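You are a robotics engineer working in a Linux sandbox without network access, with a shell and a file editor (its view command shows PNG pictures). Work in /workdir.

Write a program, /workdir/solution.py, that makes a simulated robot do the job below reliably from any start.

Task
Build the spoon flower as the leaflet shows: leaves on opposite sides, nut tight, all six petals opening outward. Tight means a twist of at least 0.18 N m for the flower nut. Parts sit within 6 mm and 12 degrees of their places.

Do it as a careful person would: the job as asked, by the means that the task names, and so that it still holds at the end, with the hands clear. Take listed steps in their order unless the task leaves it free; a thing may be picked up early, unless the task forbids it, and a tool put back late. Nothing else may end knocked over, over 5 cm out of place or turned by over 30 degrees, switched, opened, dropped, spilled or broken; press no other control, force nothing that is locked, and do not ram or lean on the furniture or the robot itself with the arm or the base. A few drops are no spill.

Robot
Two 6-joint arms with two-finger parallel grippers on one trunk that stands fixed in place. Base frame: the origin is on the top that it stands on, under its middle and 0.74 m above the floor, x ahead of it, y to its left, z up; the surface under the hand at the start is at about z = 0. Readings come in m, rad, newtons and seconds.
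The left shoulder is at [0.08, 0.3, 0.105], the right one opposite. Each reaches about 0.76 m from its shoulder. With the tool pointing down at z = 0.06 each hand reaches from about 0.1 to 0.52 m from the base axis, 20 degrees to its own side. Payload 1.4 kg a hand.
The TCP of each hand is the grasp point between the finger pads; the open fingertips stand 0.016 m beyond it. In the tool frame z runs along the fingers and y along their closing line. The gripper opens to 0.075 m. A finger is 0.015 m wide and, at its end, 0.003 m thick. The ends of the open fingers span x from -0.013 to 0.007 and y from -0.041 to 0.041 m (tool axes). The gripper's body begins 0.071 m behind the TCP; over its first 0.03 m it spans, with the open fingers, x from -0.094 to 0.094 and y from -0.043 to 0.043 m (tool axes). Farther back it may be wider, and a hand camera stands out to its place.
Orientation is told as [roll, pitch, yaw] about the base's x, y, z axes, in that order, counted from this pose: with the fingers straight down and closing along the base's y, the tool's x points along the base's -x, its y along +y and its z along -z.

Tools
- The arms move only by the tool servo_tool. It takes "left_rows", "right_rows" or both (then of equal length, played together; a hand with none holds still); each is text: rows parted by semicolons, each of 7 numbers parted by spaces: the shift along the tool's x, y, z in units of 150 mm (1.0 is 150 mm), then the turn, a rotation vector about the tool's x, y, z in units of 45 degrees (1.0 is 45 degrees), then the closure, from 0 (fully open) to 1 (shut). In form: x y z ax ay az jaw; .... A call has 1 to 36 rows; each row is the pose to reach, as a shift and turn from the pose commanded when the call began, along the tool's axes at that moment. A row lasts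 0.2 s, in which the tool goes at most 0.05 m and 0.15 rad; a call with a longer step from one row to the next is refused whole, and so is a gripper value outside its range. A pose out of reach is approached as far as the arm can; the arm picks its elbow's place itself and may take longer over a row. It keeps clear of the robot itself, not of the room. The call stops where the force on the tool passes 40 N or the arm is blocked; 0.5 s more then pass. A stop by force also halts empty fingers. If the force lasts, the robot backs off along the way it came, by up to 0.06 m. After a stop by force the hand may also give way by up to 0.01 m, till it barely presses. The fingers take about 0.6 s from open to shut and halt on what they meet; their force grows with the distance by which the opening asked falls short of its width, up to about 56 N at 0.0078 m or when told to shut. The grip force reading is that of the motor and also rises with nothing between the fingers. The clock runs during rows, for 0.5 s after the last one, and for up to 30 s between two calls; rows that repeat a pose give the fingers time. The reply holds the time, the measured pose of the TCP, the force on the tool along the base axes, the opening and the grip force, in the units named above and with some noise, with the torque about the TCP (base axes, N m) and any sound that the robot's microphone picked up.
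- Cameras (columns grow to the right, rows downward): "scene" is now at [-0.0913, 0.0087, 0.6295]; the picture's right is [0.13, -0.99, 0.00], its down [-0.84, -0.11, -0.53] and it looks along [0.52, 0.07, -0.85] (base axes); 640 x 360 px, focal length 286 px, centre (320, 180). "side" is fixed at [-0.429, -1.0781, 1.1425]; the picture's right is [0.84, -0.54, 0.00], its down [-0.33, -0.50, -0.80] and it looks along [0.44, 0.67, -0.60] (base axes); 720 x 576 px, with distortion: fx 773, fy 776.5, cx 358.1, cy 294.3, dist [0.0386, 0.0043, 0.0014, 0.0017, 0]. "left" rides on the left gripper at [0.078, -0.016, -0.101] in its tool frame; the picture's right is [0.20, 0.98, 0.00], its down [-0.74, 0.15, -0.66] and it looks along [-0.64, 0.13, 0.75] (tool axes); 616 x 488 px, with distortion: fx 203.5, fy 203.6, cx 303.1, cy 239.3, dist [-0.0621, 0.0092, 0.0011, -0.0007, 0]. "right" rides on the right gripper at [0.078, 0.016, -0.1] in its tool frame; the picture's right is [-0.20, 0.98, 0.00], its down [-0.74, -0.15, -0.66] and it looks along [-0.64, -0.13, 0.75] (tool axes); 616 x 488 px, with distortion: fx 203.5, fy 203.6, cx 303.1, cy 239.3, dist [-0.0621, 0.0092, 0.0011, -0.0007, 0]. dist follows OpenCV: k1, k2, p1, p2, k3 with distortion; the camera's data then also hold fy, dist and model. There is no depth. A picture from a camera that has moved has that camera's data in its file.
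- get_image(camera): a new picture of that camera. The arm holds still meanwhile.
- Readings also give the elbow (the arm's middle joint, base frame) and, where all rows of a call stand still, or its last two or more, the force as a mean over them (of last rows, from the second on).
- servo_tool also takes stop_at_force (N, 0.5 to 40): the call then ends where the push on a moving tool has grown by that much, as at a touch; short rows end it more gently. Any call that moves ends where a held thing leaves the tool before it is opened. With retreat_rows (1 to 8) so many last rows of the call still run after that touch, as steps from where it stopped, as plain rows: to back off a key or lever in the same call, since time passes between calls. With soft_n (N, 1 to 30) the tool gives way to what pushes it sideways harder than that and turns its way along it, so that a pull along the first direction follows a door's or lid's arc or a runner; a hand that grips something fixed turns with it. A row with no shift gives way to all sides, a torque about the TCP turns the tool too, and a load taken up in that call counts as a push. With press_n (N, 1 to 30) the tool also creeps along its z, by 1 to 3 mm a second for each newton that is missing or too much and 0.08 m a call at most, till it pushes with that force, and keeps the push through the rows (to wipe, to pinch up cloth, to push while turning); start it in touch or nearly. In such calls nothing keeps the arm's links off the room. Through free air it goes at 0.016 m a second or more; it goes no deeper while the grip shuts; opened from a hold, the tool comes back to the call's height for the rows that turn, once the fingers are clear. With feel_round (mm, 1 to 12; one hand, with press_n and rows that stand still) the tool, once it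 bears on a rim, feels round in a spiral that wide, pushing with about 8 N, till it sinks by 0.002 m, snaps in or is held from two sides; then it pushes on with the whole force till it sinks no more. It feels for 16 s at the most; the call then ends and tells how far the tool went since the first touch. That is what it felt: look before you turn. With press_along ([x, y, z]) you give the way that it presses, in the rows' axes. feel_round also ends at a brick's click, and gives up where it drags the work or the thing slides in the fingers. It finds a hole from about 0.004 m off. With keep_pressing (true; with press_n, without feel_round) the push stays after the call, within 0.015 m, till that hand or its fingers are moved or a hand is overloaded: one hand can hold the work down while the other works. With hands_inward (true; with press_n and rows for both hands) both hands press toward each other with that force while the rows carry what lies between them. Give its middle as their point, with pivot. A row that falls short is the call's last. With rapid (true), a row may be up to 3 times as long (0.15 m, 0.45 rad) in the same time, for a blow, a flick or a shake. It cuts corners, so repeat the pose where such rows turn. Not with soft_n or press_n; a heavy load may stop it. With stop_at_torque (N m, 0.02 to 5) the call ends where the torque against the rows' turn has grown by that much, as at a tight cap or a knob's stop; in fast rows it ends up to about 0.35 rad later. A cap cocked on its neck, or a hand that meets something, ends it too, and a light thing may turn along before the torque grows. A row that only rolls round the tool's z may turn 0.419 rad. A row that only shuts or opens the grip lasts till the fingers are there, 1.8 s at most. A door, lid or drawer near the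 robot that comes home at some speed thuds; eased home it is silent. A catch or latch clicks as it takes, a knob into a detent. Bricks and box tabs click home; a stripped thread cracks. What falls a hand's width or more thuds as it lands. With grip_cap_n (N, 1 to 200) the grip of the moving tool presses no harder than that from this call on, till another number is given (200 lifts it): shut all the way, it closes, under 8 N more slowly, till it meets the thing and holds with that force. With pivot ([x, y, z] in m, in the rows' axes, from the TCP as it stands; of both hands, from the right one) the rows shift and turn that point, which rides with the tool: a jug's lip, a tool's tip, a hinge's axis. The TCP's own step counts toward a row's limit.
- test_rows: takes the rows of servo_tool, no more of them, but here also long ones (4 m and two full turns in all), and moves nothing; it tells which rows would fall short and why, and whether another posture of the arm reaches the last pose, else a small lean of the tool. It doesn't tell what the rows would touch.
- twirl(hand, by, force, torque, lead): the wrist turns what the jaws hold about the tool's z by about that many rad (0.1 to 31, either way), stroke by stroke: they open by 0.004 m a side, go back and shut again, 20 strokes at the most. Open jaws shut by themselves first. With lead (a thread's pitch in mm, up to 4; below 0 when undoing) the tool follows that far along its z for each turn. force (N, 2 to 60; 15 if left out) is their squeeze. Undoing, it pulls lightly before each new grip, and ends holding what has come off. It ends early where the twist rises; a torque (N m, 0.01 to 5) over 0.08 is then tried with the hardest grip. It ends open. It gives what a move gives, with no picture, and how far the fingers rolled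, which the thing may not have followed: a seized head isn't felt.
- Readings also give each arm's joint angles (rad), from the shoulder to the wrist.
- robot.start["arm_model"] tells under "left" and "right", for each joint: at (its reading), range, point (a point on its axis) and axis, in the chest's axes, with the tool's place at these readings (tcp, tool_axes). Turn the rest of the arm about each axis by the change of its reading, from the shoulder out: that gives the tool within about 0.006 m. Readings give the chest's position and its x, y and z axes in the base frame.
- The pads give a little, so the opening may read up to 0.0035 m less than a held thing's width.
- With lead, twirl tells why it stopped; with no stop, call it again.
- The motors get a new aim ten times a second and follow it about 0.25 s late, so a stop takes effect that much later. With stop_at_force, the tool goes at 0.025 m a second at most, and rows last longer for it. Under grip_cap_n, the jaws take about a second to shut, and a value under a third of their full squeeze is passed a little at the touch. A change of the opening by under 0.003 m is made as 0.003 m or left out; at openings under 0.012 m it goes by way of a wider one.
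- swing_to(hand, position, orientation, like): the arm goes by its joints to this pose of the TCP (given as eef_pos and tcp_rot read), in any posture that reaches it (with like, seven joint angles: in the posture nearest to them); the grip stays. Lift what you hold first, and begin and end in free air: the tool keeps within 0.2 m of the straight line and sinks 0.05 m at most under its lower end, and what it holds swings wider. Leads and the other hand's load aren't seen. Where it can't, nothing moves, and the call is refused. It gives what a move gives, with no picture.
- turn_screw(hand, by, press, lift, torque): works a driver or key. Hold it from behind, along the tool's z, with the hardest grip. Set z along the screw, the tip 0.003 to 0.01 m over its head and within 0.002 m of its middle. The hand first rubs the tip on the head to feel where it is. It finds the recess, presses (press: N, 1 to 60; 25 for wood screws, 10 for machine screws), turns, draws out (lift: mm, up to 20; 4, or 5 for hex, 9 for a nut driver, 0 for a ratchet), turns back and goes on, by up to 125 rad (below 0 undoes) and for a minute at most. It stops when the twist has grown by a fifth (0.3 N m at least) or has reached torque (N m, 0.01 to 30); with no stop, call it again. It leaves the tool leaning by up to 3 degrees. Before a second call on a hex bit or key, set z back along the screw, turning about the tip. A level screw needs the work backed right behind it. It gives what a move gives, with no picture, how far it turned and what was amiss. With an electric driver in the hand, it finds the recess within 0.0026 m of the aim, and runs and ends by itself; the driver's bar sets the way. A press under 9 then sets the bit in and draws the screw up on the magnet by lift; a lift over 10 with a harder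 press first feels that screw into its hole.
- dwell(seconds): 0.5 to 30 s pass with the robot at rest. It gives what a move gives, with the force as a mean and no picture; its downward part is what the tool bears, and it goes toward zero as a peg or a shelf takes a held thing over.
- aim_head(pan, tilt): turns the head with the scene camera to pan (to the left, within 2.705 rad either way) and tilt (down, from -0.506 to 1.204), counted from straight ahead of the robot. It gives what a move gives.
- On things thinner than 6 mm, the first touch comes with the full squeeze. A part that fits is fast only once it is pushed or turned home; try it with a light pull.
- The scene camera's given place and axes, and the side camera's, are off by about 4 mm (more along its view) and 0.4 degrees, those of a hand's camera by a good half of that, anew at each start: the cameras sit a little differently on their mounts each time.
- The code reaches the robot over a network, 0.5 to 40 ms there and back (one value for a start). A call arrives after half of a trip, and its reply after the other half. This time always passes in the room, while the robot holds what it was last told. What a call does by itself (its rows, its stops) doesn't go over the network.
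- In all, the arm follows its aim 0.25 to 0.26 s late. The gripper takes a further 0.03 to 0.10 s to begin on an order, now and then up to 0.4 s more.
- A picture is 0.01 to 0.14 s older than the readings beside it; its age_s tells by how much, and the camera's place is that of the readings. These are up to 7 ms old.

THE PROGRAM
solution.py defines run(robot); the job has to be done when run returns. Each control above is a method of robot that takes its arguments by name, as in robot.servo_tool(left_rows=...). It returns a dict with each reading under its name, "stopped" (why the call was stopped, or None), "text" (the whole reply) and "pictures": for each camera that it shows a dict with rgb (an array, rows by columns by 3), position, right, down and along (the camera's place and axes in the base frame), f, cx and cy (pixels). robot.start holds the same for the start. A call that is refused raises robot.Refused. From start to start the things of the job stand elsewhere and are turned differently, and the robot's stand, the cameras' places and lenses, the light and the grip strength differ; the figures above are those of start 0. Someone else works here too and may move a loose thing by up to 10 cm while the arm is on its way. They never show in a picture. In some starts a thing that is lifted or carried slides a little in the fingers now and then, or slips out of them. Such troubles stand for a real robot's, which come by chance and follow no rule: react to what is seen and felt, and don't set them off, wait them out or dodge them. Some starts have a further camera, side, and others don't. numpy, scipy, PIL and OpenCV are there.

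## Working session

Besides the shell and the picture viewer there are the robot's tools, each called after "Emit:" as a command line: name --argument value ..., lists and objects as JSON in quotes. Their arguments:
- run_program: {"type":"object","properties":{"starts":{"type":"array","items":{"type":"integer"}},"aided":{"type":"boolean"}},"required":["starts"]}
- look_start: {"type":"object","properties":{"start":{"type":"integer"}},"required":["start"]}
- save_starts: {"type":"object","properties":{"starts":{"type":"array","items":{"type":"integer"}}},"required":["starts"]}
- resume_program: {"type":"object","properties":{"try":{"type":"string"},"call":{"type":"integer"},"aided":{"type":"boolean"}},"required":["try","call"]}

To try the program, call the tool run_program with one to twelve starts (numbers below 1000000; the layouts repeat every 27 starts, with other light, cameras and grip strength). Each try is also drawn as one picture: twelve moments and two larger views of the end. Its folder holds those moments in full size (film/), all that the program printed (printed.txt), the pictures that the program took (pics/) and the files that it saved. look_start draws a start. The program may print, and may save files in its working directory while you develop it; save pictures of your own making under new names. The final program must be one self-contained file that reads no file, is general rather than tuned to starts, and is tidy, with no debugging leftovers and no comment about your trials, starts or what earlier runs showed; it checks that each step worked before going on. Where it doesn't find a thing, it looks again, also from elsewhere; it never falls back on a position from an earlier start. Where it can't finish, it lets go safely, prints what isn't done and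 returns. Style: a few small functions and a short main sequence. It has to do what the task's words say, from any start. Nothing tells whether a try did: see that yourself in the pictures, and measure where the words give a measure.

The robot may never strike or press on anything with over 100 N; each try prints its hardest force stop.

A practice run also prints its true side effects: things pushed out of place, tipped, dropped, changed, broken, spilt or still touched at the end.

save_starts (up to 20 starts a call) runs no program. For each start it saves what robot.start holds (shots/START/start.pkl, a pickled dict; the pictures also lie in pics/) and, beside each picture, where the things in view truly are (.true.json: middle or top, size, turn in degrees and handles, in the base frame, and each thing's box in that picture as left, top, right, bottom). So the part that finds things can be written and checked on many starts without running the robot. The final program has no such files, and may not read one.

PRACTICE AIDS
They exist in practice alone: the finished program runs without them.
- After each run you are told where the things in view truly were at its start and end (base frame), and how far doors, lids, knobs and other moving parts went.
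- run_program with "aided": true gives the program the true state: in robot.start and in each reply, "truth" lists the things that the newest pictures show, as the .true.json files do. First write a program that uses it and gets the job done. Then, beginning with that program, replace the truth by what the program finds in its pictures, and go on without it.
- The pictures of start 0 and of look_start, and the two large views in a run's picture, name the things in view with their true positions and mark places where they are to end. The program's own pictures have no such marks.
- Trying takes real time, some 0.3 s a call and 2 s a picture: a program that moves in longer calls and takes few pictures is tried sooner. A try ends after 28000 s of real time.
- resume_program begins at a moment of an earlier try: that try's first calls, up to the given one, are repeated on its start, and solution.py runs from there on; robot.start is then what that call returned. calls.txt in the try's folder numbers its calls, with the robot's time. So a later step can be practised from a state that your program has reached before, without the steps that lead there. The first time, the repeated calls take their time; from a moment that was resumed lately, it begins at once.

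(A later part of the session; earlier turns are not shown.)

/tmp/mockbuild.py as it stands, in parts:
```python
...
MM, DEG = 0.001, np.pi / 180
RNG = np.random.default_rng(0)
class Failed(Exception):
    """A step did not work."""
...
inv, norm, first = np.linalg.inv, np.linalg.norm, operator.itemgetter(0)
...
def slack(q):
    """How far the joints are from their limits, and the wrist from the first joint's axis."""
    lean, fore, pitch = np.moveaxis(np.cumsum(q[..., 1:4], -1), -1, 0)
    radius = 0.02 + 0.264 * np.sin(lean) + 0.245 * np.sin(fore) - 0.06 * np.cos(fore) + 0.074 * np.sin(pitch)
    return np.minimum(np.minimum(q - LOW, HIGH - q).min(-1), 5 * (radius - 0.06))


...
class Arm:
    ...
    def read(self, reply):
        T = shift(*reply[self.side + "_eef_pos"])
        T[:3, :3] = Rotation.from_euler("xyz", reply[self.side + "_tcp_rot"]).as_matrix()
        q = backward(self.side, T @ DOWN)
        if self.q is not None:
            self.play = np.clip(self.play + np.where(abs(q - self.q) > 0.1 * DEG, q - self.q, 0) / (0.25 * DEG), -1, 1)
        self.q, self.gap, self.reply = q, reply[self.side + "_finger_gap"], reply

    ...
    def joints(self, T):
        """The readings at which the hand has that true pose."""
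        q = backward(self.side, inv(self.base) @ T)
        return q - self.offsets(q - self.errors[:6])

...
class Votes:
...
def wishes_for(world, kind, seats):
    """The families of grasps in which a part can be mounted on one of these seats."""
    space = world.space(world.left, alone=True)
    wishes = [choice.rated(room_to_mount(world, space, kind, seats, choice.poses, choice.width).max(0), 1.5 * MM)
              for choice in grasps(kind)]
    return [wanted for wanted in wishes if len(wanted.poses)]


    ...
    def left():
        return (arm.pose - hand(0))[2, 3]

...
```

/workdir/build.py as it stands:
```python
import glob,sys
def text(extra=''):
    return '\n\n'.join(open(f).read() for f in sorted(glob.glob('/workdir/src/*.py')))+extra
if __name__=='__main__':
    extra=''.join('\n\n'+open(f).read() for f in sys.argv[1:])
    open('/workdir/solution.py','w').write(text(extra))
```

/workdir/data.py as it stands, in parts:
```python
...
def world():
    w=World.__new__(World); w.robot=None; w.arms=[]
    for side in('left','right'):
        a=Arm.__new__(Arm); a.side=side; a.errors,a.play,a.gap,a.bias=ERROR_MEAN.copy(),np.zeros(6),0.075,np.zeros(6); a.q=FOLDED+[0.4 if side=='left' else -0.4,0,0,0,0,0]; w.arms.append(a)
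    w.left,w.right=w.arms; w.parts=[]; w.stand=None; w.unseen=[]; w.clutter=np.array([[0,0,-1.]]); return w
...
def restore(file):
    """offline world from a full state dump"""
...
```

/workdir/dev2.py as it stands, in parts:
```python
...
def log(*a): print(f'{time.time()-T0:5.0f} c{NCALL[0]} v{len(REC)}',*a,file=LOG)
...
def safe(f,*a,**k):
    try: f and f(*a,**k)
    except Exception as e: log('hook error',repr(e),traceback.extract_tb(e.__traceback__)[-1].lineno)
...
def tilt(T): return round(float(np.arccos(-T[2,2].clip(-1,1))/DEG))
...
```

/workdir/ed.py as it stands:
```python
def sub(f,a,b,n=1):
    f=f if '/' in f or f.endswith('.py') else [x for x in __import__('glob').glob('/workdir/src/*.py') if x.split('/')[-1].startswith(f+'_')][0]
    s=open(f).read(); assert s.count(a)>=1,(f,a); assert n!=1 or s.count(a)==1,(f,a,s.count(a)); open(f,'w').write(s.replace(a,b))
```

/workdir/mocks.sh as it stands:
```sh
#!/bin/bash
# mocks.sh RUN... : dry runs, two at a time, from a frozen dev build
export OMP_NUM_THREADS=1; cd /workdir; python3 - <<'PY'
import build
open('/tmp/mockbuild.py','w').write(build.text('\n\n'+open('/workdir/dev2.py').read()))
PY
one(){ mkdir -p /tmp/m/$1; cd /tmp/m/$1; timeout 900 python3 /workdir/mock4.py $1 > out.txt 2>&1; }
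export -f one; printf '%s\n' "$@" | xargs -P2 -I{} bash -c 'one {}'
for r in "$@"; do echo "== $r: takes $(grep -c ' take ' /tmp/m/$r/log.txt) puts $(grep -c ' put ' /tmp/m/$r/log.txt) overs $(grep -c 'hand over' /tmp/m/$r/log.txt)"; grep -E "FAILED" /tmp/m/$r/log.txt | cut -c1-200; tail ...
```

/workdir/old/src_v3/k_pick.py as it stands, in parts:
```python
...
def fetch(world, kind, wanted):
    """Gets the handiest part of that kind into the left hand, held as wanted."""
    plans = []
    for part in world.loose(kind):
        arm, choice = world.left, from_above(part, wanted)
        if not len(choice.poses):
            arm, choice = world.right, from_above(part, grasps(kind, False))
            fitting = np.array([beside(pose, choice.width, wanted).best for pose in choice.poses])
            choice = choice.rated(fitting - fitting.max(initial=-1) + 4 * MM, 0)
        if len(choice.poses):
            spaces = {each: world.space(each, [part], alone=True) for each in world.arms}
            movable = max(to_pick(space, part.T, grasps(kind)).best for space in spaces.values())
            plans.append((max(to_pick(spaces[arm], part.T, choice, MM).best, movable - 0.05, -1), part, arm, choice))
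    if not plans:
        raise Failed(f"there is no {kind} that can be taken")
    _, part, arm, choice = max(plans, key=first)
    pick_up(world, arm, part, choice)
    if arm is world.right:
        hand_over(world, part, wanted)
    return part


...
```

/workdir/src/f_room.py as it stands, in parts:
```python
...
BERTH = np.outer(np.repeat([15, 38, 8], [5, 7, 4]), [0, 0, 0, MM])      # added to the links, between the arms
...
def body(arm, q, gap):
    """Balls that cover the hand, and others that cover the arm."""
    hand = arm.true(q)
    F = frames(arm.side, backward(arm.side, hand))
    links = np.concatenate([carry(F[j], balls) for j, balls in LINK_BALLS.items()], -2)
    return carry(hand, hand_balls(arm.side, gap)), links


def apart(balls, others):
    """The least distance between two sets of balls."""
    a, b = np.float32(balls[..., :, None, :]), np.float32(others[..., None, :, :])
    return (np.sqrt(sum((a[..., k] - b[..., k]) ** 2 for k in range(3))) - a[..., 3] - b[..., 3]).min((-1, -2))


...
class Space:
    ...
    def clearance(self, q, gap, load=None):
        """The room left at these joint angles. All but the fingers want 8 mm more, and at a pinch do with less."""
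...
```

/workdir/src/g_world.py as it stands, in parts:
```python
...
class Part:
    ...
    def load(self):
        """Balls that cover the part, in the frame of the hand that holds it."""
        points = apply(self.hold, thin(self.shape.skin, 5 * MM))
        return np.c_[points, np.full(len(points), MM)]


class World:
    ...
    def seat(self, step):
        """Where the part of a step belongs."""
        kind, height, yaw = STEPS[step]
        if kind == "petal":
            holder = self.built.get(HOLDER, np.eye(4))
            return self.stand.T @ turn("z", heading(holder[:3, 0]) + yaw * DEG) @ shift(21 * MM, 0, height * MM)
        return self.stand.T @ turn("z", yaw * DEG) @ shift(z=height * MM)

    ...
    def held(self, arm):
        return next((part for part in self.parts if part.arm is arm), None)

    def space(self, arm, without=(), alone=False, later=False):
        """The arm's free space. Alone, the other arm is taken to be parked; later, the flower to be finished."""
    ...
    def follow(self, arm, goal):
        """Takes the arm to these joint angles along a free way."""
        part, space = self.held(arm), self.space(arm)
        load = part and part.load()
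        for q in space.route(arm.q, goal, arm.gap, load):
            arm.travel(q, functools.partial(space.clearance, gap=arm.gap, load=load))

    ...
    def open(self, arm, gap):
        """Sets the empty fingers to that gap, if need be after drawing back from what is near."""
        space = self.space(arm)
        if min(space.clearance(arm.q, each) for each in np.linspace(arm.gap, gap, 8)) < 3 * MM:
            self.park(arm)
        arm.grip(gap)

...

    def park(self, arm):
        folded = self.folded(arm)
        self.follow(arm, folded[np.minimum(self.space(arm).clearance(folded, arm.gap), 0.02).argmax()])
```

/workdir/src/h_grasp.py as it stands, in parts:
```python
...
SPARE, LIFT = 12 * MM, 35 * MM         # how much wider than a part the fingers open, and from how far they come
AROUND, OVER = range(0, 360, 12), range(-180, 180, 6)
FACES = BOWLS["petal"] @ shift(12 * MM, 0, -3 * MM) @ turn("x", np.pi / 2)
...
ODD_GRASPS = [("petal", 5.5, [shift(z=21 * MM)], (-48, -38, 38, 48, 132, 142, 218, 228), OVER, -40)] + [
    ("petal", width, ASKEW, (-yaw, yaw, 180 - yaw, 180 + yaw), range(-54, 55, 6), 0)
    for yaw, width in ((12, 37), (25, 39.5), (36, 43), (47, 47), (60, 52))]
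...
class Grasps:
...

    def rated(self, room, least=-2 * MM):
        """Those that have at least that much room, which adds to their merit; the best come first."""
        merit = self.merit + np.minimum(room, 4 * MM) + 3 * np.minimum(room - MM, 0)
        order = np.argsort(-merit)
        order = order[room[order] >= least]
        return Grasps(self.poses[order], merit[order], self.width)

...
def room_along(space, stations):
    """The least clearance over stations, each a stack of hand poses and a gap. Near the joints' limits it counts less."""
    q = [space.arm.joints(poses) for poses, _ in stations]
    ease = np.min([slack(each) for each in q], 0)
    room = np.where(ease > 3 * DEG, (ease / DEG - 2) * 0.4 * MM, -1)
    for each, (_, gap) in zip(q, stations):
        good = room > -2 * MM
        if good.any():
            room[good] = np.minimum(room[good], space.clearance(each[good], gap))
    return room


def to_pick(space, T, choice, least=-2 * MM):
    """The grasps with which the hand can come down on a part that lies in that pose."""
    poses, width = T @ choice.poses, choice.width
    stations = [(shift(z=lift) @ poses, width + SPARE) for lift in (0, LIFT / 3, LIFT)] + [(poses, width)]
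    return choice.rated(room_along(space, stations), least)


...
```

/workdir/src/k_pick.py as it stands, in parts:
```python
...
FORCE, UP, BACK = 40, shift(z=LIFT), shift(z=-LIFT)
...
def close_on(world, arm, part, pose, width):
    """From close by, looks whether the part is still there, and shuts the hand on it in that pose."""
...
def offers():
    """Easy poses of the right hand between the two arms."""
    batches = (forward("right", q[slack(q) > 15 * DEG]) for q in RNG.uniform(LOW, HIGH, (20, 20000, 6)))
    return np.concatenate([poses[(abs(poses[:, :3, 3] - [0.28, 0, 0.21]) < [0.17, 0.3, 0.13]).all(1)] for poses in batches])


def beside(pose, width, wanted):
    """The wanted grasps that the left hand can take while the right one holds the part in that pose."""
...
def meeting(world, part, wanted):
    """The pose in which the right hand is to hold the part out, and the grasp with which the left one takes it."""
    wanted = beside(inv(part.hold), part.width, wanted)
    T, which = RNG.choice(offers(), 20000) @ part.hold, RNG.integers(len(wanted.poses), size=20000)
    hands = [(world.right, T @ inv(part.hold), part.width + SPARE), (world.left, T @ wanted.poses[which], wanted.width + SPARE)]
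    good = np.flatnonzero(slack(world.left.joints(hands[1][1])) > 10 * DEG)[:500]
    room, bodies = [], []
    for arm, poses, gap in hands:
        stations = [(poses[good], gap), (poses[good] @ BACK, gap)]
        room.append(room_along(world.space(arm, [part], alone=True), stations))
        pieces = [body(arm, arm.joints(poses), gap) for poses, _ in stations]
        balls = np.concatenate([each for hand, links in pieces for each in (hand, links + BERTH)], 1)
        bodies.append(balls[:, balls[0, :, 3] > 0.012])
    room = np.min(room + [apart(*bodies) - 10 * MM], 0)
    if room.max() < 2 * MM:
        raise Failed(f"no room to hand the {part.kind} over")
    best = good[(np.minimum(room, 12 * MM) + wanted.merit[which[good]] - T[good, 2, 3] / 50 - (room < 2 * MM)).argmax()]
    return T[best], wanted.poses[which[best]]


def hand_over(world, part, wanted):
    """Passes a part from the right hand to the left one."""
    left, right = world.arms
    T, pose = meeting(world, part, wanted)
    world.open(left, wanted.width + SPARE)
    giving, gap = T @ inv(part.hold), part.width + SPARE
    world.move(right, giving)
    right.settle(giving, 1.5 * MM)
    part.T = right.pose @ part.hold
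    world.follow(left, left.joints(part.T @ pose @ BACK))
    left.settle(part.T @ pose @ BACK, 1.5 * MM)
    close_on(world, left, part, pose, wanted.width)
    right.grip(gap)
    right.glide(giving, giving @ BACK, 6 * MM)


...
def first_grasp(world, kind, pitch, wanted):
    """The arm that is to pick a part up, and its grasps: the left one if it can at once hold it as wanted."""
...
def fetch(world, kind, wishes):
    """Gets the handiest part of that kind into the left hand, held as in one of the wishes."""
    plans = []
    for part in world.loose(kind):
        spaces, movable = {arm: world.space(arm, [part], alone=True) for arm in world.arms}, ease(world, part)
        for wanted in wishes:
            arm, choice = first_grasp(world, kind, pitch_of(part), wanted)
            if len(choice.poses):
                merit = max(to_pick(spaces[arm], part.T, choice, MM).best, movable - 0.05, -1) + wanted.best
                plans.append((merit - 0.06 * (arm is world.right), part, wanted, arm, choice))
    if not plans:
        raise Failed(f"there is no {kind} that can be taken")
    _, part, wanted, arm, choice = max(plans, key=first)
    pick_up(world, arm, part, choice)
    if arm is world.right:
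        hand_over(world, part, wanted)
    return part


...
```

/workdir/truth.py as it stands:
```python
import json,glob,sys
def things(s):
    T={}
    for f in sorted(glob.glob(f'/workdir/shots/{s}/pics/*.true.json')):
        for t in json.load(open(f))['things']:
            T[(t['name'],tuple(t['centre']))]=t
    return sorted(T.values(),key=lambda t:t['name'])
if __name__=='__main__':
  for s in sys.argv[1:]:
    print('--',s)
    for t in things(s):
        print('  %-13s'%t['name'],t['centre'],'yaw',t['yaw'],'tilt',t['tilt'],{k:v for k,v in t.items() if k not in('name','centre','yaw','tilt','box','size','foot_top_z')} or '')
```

```bash
cd /workdir && export OMP_NUM_THREADS=1; cat > e1.py <<'EOF'
from ed import *
sub('h','''        good = room > -2 * MM''','''        good = room >= LEAST''')
sub('h','''def rated(self, room, least=-2 * MM)''','''def rated(self, room, least)''')
sub('h','''def to_pick(space, T, choice, least=-2 * MM)''','''def to_pick(space, T, choice, least=LEAST)''')
sub('h','''AROUND, OVER =''','''LEAST = -3.5 * MM                      # the clearance that has to do where nothing else works
AROUND, OVER =''')
EOF
python3 e1.py; grep -n "rated(" src/*.py | cut -c1-160; sed -n 28,49p dev2.py | cut -c1-260; sed -n 73,140p dev2.py | cut -c1-260
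```

```text
src/h_grasp.py:37:    def rated(self, room, least):
src/h_grasp.py:82:    return choice.rated(room_along(space, stations), least)
src/h_grasp.py:100:    return choice.rated(np.minimum(fingers.min(1), bulk.min(1) - 8 * MM), 1.5 * MM)
src/k_pick.py:90:    return wanted.rated(np.minimum(room, (reached - 0.015) * 0.1), 0)
src/k_pick.py:169:    return world.right, choice.rated(fitting - fitting.max(initial=-0.5) + 4 * MM, 0)
src/l_mount.py:37:    wishes = [choice.rated(room_to_mount(world, space, kind, seats, choice.poses, choice.width).max(0), 1.5 * MM)
    _init(s,p,a,b); s.n=len(REC); REC.append(1)
    pickle.dump((dict(p,rgb=cv2.imencode('.png',p['rgb'])[1]),a and (a.side,a.play.copy(),a.gap),b,a and a.errors,WORLD and state(WORLD[0],False)),open(f'view{s.n}.pkl','wb'))
View.__init__=_hook
_winit=World.__init__
def _whook(s,robot): _winit(s,Spy(robot)); WORLD[:]=[s]
World.__init__=_whook
def safe(f,*a,**k):
    try: f and f(*a,**k)
    except Exception as e: log('hook error',repr(e),traceback.extract_tb(e.__traceback__)[-1].lineno)
def around(name,before=None,after=None):
    g=globals()[name]
    def h(*a,**k):
        t=time.time(); safe(before,*a,**k)
        try: r=g(*a,**k)
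        except Failed as e:
            if not hasattr(e,'told'): e.told=1; log('FAILED in',name,e,[f.name for f in traceback.extract_tb(e.__traceback__)][1:],fits(),np.array(LAST.get('lag',[])))
            raise
        safe(after,r,time.time()-t,*a,**k); return r
    globals()[name]=h
def after(name,f): around(name,None,f)
def state(w,full=True): return dict(errors=[a.errors for a in w.arms],end=w.end,clutter=w.clutter if full else None,parts=[(p.kind,p.T,p.score,p.arm and p.arm.side,p.hold,p.width) for p in w.parts],built=dict(w.built),tight=w.tight,truth=list(TRUTH.values()) i
def dump(name): pickle.dump(state(WORLD[0]),open(f'{name}.pkl','wb'))
after('fit',lambda r,*a,**k:FITS.append(r[1].mean()))
after('look_closer',lambda r,t,w,p,*a:log('   closer',' '.join(f'{v.n}{v.arm.side[0]}{norm(v.eye-p):.2f}' for v in r),round(t)))
after('find_fixtures',lambda r,t,*a:log('   fixtures',round(t)))
after('find_parts',lambda r,t,w,v,k,*a:log('   found',k,len(a[0]),np.array([p.score for p in w.loose(k)]),round(t)))
after('survey',lambda r,t,w:(log('SURVEY',report(w),round(t)),dump(f'survey{len(w.built)}')))
around('mount',lambda w,s:(dump(f'mount{s}'),log('MOUNT',s,STEPS[s][0])),lambda r,t,*a:log('  mounted',round(t)))
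around('tighten',lambda w:(dump('tighten'),log('TIGHTEN')),lambda r,t,*a:log('  tight',round(t)))
around('take',lambda w,a,p,c:log('  take',a.side,p.kind,p.middle/MM,'tilt',tilt(p.T@c.poses[0]),'rel',tilt(c.poses[0]),'merit',round(c.best/MM,1)))
def _before_close(w,a,p,pose,width): FITS.clear(); LAST['T']=p.T
around('close_on',_before_close,lambda r,t,w,a,p,pose,width:log('   closed',fits(),'gap',round(a.gap/MM,1),'moved',untwist(inv(LAST['T'])@a.pose@p.hold)/U6,'miss',(p.hold@pose)[:3,3]/MM))
around('put',lambda w,a,place:log('  put',a.side,place[:3,3]/MM))
around('hand_over',lambda *a:(dump(f'over{len(WORLD[0].built)}'),log('  hand over')))
after('meeting',lambda r,t,*a:log('   meeting',r[0][:3,3]/MM,'rel',tilt(r[1]),round(t)))
after('better_place',lambda r,t,*a:log('  better place',r[0].side,round(t)))
around('enter',lambda w,p,seat:(dump(f'enter{len(w.built)}'),LAST.update(seat=seat),log('  enter',w.left.q/DEG)))
def _before_measure(w,p,posts): FITS.clear(); LAST['hold']=p.hold
around('measure',_before_measure,lambda T,t,w,p,posts:log('   measure',fits(),'off',untwist(inv(rim_of(w,p.kind,LAST['seat']))@T)/U6,'hold',(untwist(inv(PAD)@p.hold@inv(LAST['hold'])@PAD)/U6).round(1),versus(p.kind,T)))
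around('lower',lambda *a:LAST.pop('lag',0),lambda r,t,w,p,seat:log('  lowered',untwist(inv(seat)@w.left.pose@p.hold)/U6,np.array(LAST.pop('lag',[]))))
around('confirm',lambda *a:FITS.clear(),lambda r,t,w,s,seat:log('  confirm',s,r,fits(),untwist(inv(seat)@w.stand.T@w.built[s])/U6 if r else '',versus(STEPS[s][0],seat)))
around('inspect',lambda w,p:(FITS.clear(),LAST.update(hold=p.hold)),lambda r,t,w,p:log('  inspect',fits(9),'hold',(untwist(inv(PAD)@p.hold@inv(LAST['hold'])@PAD)/U6).round(1),versus(p.kind,w.left.pose@p.hold),round(t)))
def _put_after(r,t,w,a,place): pass
for _n in 'put_away','free_hands','review','fetch': around(_n)
_glide,_press=Arm.glide,Arm.press
def _ghook(s,start,end,*a,**k):
    _glide(s,start,end,*a,**k)
    if sys._getframe(1).f_code.co_name in('lower',): LAST.setdefault('lag',[]).append(round((s.pose-end)[2,3]/MM,1))
def _phook(s,T,point,force):
    _press(s,T,point,force); log('     press',force,((s.pose-T)[:3,3]/MM).round(1))
Arm.glide,Arm.press=_ghook,_phook
def add_missing(w,kind,file):
    """dev: add parts that the survey missed from the truth"""
    S=pickle.load(open(file,'rb')); st=[t for t in S['truth'] if t['name']=='flower stand'][0]; off=(w.stand.T[:3,3]-st['centre'])*[1,1,0]+[0,0,1.5*MM]; known=[apply(T,SHAPES[k].middle)[0] for k,T,*_ in S['parts'] if k==kind]
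    for t in S['truth']:
        if NAME.get(t['name'])==kind and all(norm(k-t['centre'])>0.015 for k in known):
            known.append(np.array(t['centre'])); w.parts.append(Part(kind,shift(*(t['centre']+off))@turn('z',t['yaw']*DEG)@turn('y',t['tilt']*DEG)@shift(*-SHAPES[kind].middle))); log('added',t['centre'])
            w.clutter=w.clutter[cKDTree(apply(w.parts[-1].T,SHAPES[kind].skin)[:,:2]).query(w.clutter[:,:2])[0]>0.015]
_send=Arm.send
def _shook(s,path,**k):
    _send(s,path,**k)
    if sys._getframe(1).f_code.co_name=='firm_stroke': LAST.setdefault('j6',[]).append(f"{abs(path[-1][5]-s.q[5])/DEG:.1f}/{s.reply[s.side+'_wrist_torque'][2]*100:.0f}")
Arm.send=_shook
after('firm_stroke',lambda r,t,a,p,f:log('   firm',f,round(r,3),' '.join(LAST.pop('j6',[]))))
def _exam(r,t,votes,kind,place,earlier=(),rounds=1):
    if rounds>1: log('     near',kind,round(r.score,2),'err',round(norm(r.middle-tr(kind,r.middle)['centre'])/MM))
after('examine',_exam)
after('tour',lambda r,t,*a:log('   tour',len(r),round(t)))
around('bring')
```

```bash
cd /workdir && export OMP_NUM_THREADS=1; python3 - <<'EOF'
s=open('dev2.py').read()
s=s.replace("if not hasattr(e,'told'): e.told=1; log(","if not hasattr(e,'told'): e.told=1; safe(dump,f'fail{NCALL[0]}'); log(")
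open('dev2.py','w').write(s)
s=open('mocks.sh').read().replace('one(){ mkdir','one(){ rm -rf /tmp/m/$1; mkdir'); open('mocks.sh','w').write(s)
EOF
./mocks.sh 056_start54 056_start55 056_start59 056_start65 056_start78 056_start57 056_start62 056_start71
```

```text
== 056_start54: takes 23 puts 9 overs 3
The flower is built.
calls 940 sim 2672.400000000009 real 108.16373419761658
MB 223
== 056_start55: takes 20 puts 6 overs 4
The flower is built.
calls 923 sim 2678.900000000003 real 106.66200923919678
MB 220
== 056_start59: takes 21 puts 7 overs 4
mock: beyond limits right [74.78 61.49 31.51 45.18 22.29 30.16] ['take', '_ghook', 'glide', 'wiggle', '_shook', 'send', 'g', 'servo']
The flower is built.
calls 888 sim 2468.200000000007 real 120.38418793678284
MB 220
== 056_start65: takes 21 puts 7 overs 4
The flower is built.
calls 919 sim 2636.900000000007 real 125.04362201690674
MB 226
== 056_start78: takes 22 puts 9 overs 4
  115 c979 v169 FAILED in meeting no room to hand the petal over ['meeting'] [] []
Trouble: no room to hand the petal over.
second survey
calls 818 sim 2289.200000000006 real 114.9026825428009
MB 220
== 056_start57: takes 22 puts 8 overs 3
The flower is built.
calls 921 sim 2609.7000000000053 real 104.55090022087097
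MB 221
== 056_start62: takes 19 puts 5 overs 4
The flower is built.
calls 880 sim 2467.8000000000065 real 85.89923477172852
MB 228
== 056_start71: takes 23 puts 9 overs 4
The flower is built.
calls 931 sim 2651.300000000006 real 107.3243362903595
MB 220
```

```bash
cd /workdir && export OMP_NUM_THREADS=1; cat > e1.py <<'EOF'
from ed import *
sub('g','''    def park(self, arm):
        folded = self.folded(arm)
        self.follow(arm, folded[np.minimum(self.space(arm).clearance(folded, arm.gap), 0.02).argmax()])
''','''    def fold(self, arm):
        folded = self.folded(arm)
        self.follow(arm, folded[np.minimum(self.space(arm).clearance(folded, arm.gap), 0.02).argmax()])

    def park(self, arm):
        """Folds the arm up. If the other one hems it in and is itself in free air, that goes first."""
        other, part = self.other(arm), self.held(self.other(arm))
        try:
            self.fold(arm)
        except Blocked:
            if part and self.space(other).clearance(other.q, other.gap, part.load()) < 4 * MM:
                raise
            self.fold(other)
            self.fold(arm)
''')
EOF
python3 e1.py; cat > t51.py <<'EOF'
from t40 import *
w=restore('/tmp/m/056_start78/fail979.pkl'); part=w.held(w.right); step=13
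seats=w.seat(step)[None]; W=wishes_for(w,'petal',seats); print([(x.width,len(x.poses),np.sort([tilt for tilt in (np.arccos(-x.poses[:,2,2])/DEG).round()])) for x in W], w.seat(step)[:3,0])
for wanted in W:
    print(first_grasp(w,'petal',58,wanted)[0].side, len(first_grasp(w,'petal',58,wanted)[1].poses))
    wanted = beside(inv(part.hold), part.width, wanted); print(len(wanted.poses),wanted.merit)
    if not len(wanted.poses): continue
    T, which = RNG.choice(offers(), 20000) @ part.hold, RNG.integers(len(wanted.poses), size=20000)
    hands = [(w.right, T @ inv(part.hold), part.width + SPARE), (w.left, T @ wanted.poses[which], wanted.width + SPARE)]
    good = np.flatnonzero(slack(w.left.joints(hands[1][1])) > 10 * DEG); print(len(offers()),len(good)); good=good[:500]
    room, bodies = [], []
    for arm, poses, gap in hands:
        stations = [(poses[good], gap), (poses[good] @ BACK, gap)]
        room.append(room_along(w.space(arm, [part], alone=True), stations))
        pieces = [body(arm, arm.joints(poses), gap) for poses, _ in stations]
        balls = np.concatenate([each for hand, links in pieces for each in (hand, links + BERTH)], 1)
        bodies.append(balls[:, balls[0, :, 3] > 0.012])
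    R=np.array(room+[apart(*bodies)-10*MM]); print((R>2*MM).sum(1), (R[:2]>2*MM).all(0).sum())
    for i in np.argsort(-R.min(0))[:5]: print(R[:,i]/MM,T[good[i],:3,3],[(a.joints(p[good[i]])/DEG).round() for a,p,_ in hands])
EOF
timeout 300 python3 t51.py
```

```text
[(0.036000000000000004, 3, array([28., 32., 36.])), (0.007, 3, array([40., 41., 43.]))] [-0.87  0.5   0.  ]
right 12
3 [0.01 0.01 0.  ]
5754 2823
[320  78 500] 58
[11.52  9.22 58.74] [ 0.37 -0.05  0.21] [array([ 33., -23., 141., -18., -24., -49.]), array([-40.,  -5.,  98.,  37.,  27.,  78.])]
[11.52  9.06 75.34] [ 0.37 -0.05  0.21] [array([ 33., -23., 141., -18., -24., -49.]), array([-36.,  -5., 100.,  35.,  39.,  81.])]
[ 8.72 13.4  67.12] [ 0.45 -0.04  0.31] [array([ 33.,   2.,  82.,  43., -20., -93.]), array([-28.,  -7., 129., -43.,  37.,  49.])]
[ 8.72  9.74 75.34] [ 0.45 -0.04  0.31] [array([ 33.,   2.,  82.,  43., -20., -93.]), array([-27.,  -5., 130., -50.,  42.,  47.])]
[ 8.15 10.72 67.11] [ 0.38 -0.18  0.29] [array([ 23., -40., 133.,   8., -12., -66.]), array([-43.,  12.,  81.,  23.,  47.,  87.])]
right 6
3 [0.01 0.   0.  ]
5754 395
[281   3 395] 0
[  4.59  -1.5  124.64] [0.15 0.06 0.09] [array([ 56., -10., 147., -18., -54., -50.]), array([-128.,  -20.,  145.,   56.,  -65.,   32.])]
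[  7.45  -3.63 118.47] [ 0.21 -0.07  0.3 ] [array([ 26., -27., 105.,  48., -53., -14.]), array([-53., -16.,  89.,  57.,  29., 107.])]
[  3.01  -4.68 121.68] [ 0.14 -0.13  0.11] [array([ 30., -26., 132.,  64., -50., -50.]), array([-87., -18., 162., -41.,  -9.,  72.])]
[  9.5   -6.27 118.47] [ 0.17 -0.05  0.09] [array([ 42., -32., 148.,  20., -50., -53.]), array([-106.,  -18.,  161.,  -24.,  -54.,   87.])]
[  5.11  -7.41 124.65] [ 0.3  -0.07  0.12] [array([ 26.,   7., 100.,  63., -48., -64.]), array([-43., -12., 160., -46.,  34.,  89.])]
```

```bash
cd /workdir && export OMP_NUM_THREADS=1; sed -i 's/room.append(room_along(w.space(arm, \[part\], alone=True), stations))/sp=w.space(arm, [part], alone=True); sp.guarded=np.array([[0,0,-9,0]]); room.append(room_along(sp, stations))/' t51.py; timeout 300 python3 t51.py | cut -c1-150
```

```text
[(0.036000000000000004, 3, array([28., 32., 36.])), (0.007, 3, array([40., 41., 43.]))] [-0.87  0.5   0.  ]
right 12
3 [0.01 0.01 0.  ]
5754 2823
[320  78 500] 58
[11.52  9.22 58.74] [ 0.37 -0.05  0.21] [array([ 33., -23., 141., -18., -24., -49.]), array([-40.,  -5.,  98.,  37.,  27.,  78.])]
[11.52  9.06 75.34] [ 0.37 -0.05  0.21] [array([ 33., -23., 141., -18., -24., -49.]), array([-36.,  -5., 100.,  35.,  39.,  81.])]
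[ 8.72 13.4  67.12] [ 0.45 -0.04  0.31] [array([ 33.,   2.,  82.,  43., -20., -93.]), array([-28.,  -7., 129., -43.,  37.,  49.])]
[ 8.72  9.74 75.34] [ 0.45 -0.04  0.31] [array([ 33.,   2.,  82.,  43., -20., -93.]), array([-27.,  -5., 130., -50.,  42.,  47.])]
[ 8.15 10.72 67.11] [ 0.38 -0.18  0.29] [array([ 23., -40., 133.,   8., -12., -66.]), array([-43.,  12.,  81.,  23.,  47.,  87.])]
right 6
3 [0.01 0.   0.  ]
5754 395
[281   3 395] 0
[  4.59  -1.5  124.64] [0.15 0.06 0.09] [array([ 56., -10., 147., -18., -54., -50.]), array([-128.,  -20.,  145.,   56.,  -65.,   32.])]
[  7.45  -3.63 118.47] [ 0.21 -0.07  0.3 ] [array([ 26., -27., 105.,  48., -53., -14.]), array([-53., -16.,  89.,  57.,  29., 107.])]
[  3.01  -4.68 121.68] [ 0.14 -0.13  0.11] [array([ 30., -26., 132.,  64., -50., -50.]), array([-87., -18., 162., -41.,  -9.,  72.])]
[  9.5   -6.27 118.47] [ 0.17 -0.05  0.09] [array([ 42., -32., 148.,  20., -50., -53.]), array([-106.,  -18.,  161.,  -24.,  -54.,   87.])]
[  5.11  -7.41 124.65] [ 0.3  -0.07  0.12] [array([ 26.,   7., 100.,  63., -48., -64.]), array([-43., -12., 160., -46.,  34.,  89.])]
```

```bash
cd /workdir && export OMP_NUM_THREADS=1; cat > e1.py <<'EOF'
from ed import *
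sub('k','''    """The pose in which the right hand is to hold the part out, and the grasp with which the left one takes it."""
    wanted = beside(inv(part.hold), part.width, wanted)
''','''    """The best pose in which the right hand can hold the part out: its merit, the pose, and the left hand's grasp and width."""
''')
sub('k','''    if room.max() < 2 * MM:
        raise Failed(f"no room to hand the {part.kind} over")
    best = good[(np.minimum(room, 12 * MM) + wanted.merit[which[good]] - T[good, 2, 3] / 50 - (room < 2 * MM)).argmax()]
    return T[best], wanted.poses[which[best]]
''','''    merit = np.minimum(room, 12 * MM) + wanted.merit[which[good]] - T[good, 2, 3] / 50 - (room < 2 * MM)
    best = good[merit.argmax()]
    return merit.max(), T[best], wanted.poses[which[best]], wanted.width
''')
sub('k','''def hand_over(world, part, wanted):
    """Passes a part from the right hand to the left one."""
    left, right = world.arms
    T, pose = meeting(world, part, wanted)
    world.open(left, wanted.width + SPARE)
''','''def hand_over(world, part, wishes):
    """Passes a part from the right hand to the left one."""
    left, right = world.arms
    wishes = [beside(inv(part.hold), part.width, wanted) for wanted in wishes]
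    merit, T, pose, width = max((meeting(world, part, wanted) for wanted in wishes if len(wanted.poses)), key=first, default=[-1] * 4)
    if merit < -0.5:
        raise Failed(f"no room to hand the {part.kind} over")
    world.open(left, width + SPARE)
''')
sub('k','close_on(world, left, part, pose, wanted.width)','close_on(world, left, part, pose, width)')
sub('k','''part, wanted, arm, choice))''','''part, arm, choice))''')
sub('k','''    _, part, wanted, arm, choice = max''','''    _, part, arm, choice = max''')
sub('k','hand_over(world, part, wanted)\n    return','hand_over(world, part, wishes)\n    return')
s=open('dev2.py').read().replace("r[0][:3,3]/MM,'rel',tilt(r[1])","round(r[0]/MM),r[1][:3,3]/MM,'rel',tilt(r[2]),r[3]"); open('dev2.py','w').write(s)
EOF
python3 e1.py; ./mocks.sh 056_start78 056_start73 052_start29 052_start31 052_start33 052_start34 052_start48 052_start49 050_start9 050_start13
```

```text
== 056_start78: takes 22 puts 8 overs 4
The flower is built.
calls 916 sim 2612.000000000009 real 136.2589430809021
MB 223
== 056_start73: takes 21 puts 7 overs 4
The flower is built.
calls 920 sim 2591.0000000000036 real 103.8832004070282
MB 221
== 052_start29: takes 20 puts 6 overs 4
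The flower is built.
calls 886 sim 2520.8000000000065 real 95.19334125518799
MB 225
== 052_start31: takes 19 puts 5 overs 4
mock: beyond limits right [ 39.31 -21.84  51.32  82.15  25.51  41.28] ['park', 'fold', 'follow', 'travel', '_shook', 'send', 'g', 'servo']
The flower is built.
calls 906 sim 2612.6000000000045 real 103.78753757476807
MB 222
== 052_start33: takes 19 puts 5 overs 4
The flower is built.
calls 859 sim 2433.9000000000065 real 100.72789740562439
MB 221
== 052_start34: takes 20 puts 6 overs 3
The flower is built.
calls 820 sim 2351.0000000000077 real 97.03197693824768
MB 222
== 052_start48: takes 22 puts 8 overs 4
The flower is built.
calls 907 sim 2585.5000000000077 real 106.13647127151489
MB 226
== 052_start49: takes 20 puts 6 overs 3
The flower is built.
calls 827 sim 2365.3000000000043 real 89.21205234527588
MB 221
== 050_start9: takes 20 puts 6 overs 3
The flower is built.
calls 880 sim 2471.800000000006 real 88.8666582107544
MB 222
== 050_start13: takes 19 puts 5 overs 3
The flower is built.
calls 870 sim 2488.0000000000027 real 93.13624310493469
MB 222
```

```bash
cd /workdir && cp -r src old/src_v11 && cat x1.py && python3 build.py dev2.py x1.py && python3 -m pyflakes solution.py 2>/dev/null | head
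```

```text
TROUBLES=[]
_survey=survey
def survey(world):
    _survey(world); kinds=[STEPS[s][0] for s in world.to_do()]
    for kind in set(kinds):
        if len(world.loose(kind))<kinds.count(kind): log('MISSING',kind,kinds.count(kind)-len(world.loose(kind)))
_free=free_hands
def free_hands(world):
    TROUBLES.append(1)
    if len(TROUBLES)>4: raise Stop()
    _free(world)
_run=run
def run(robot):
    try: _run(robot)
    except Stop: print('dev stop')
    except Exception: log(traceback.format_exc()); print('CRASH')
    dump('end'); log('END',sorted(WORLD[0].built),WORLD[0].tight,'cpu',round(time.process_time()),'MB',__import__('resource').getrusage(0).ru_maxrss//1024)
```

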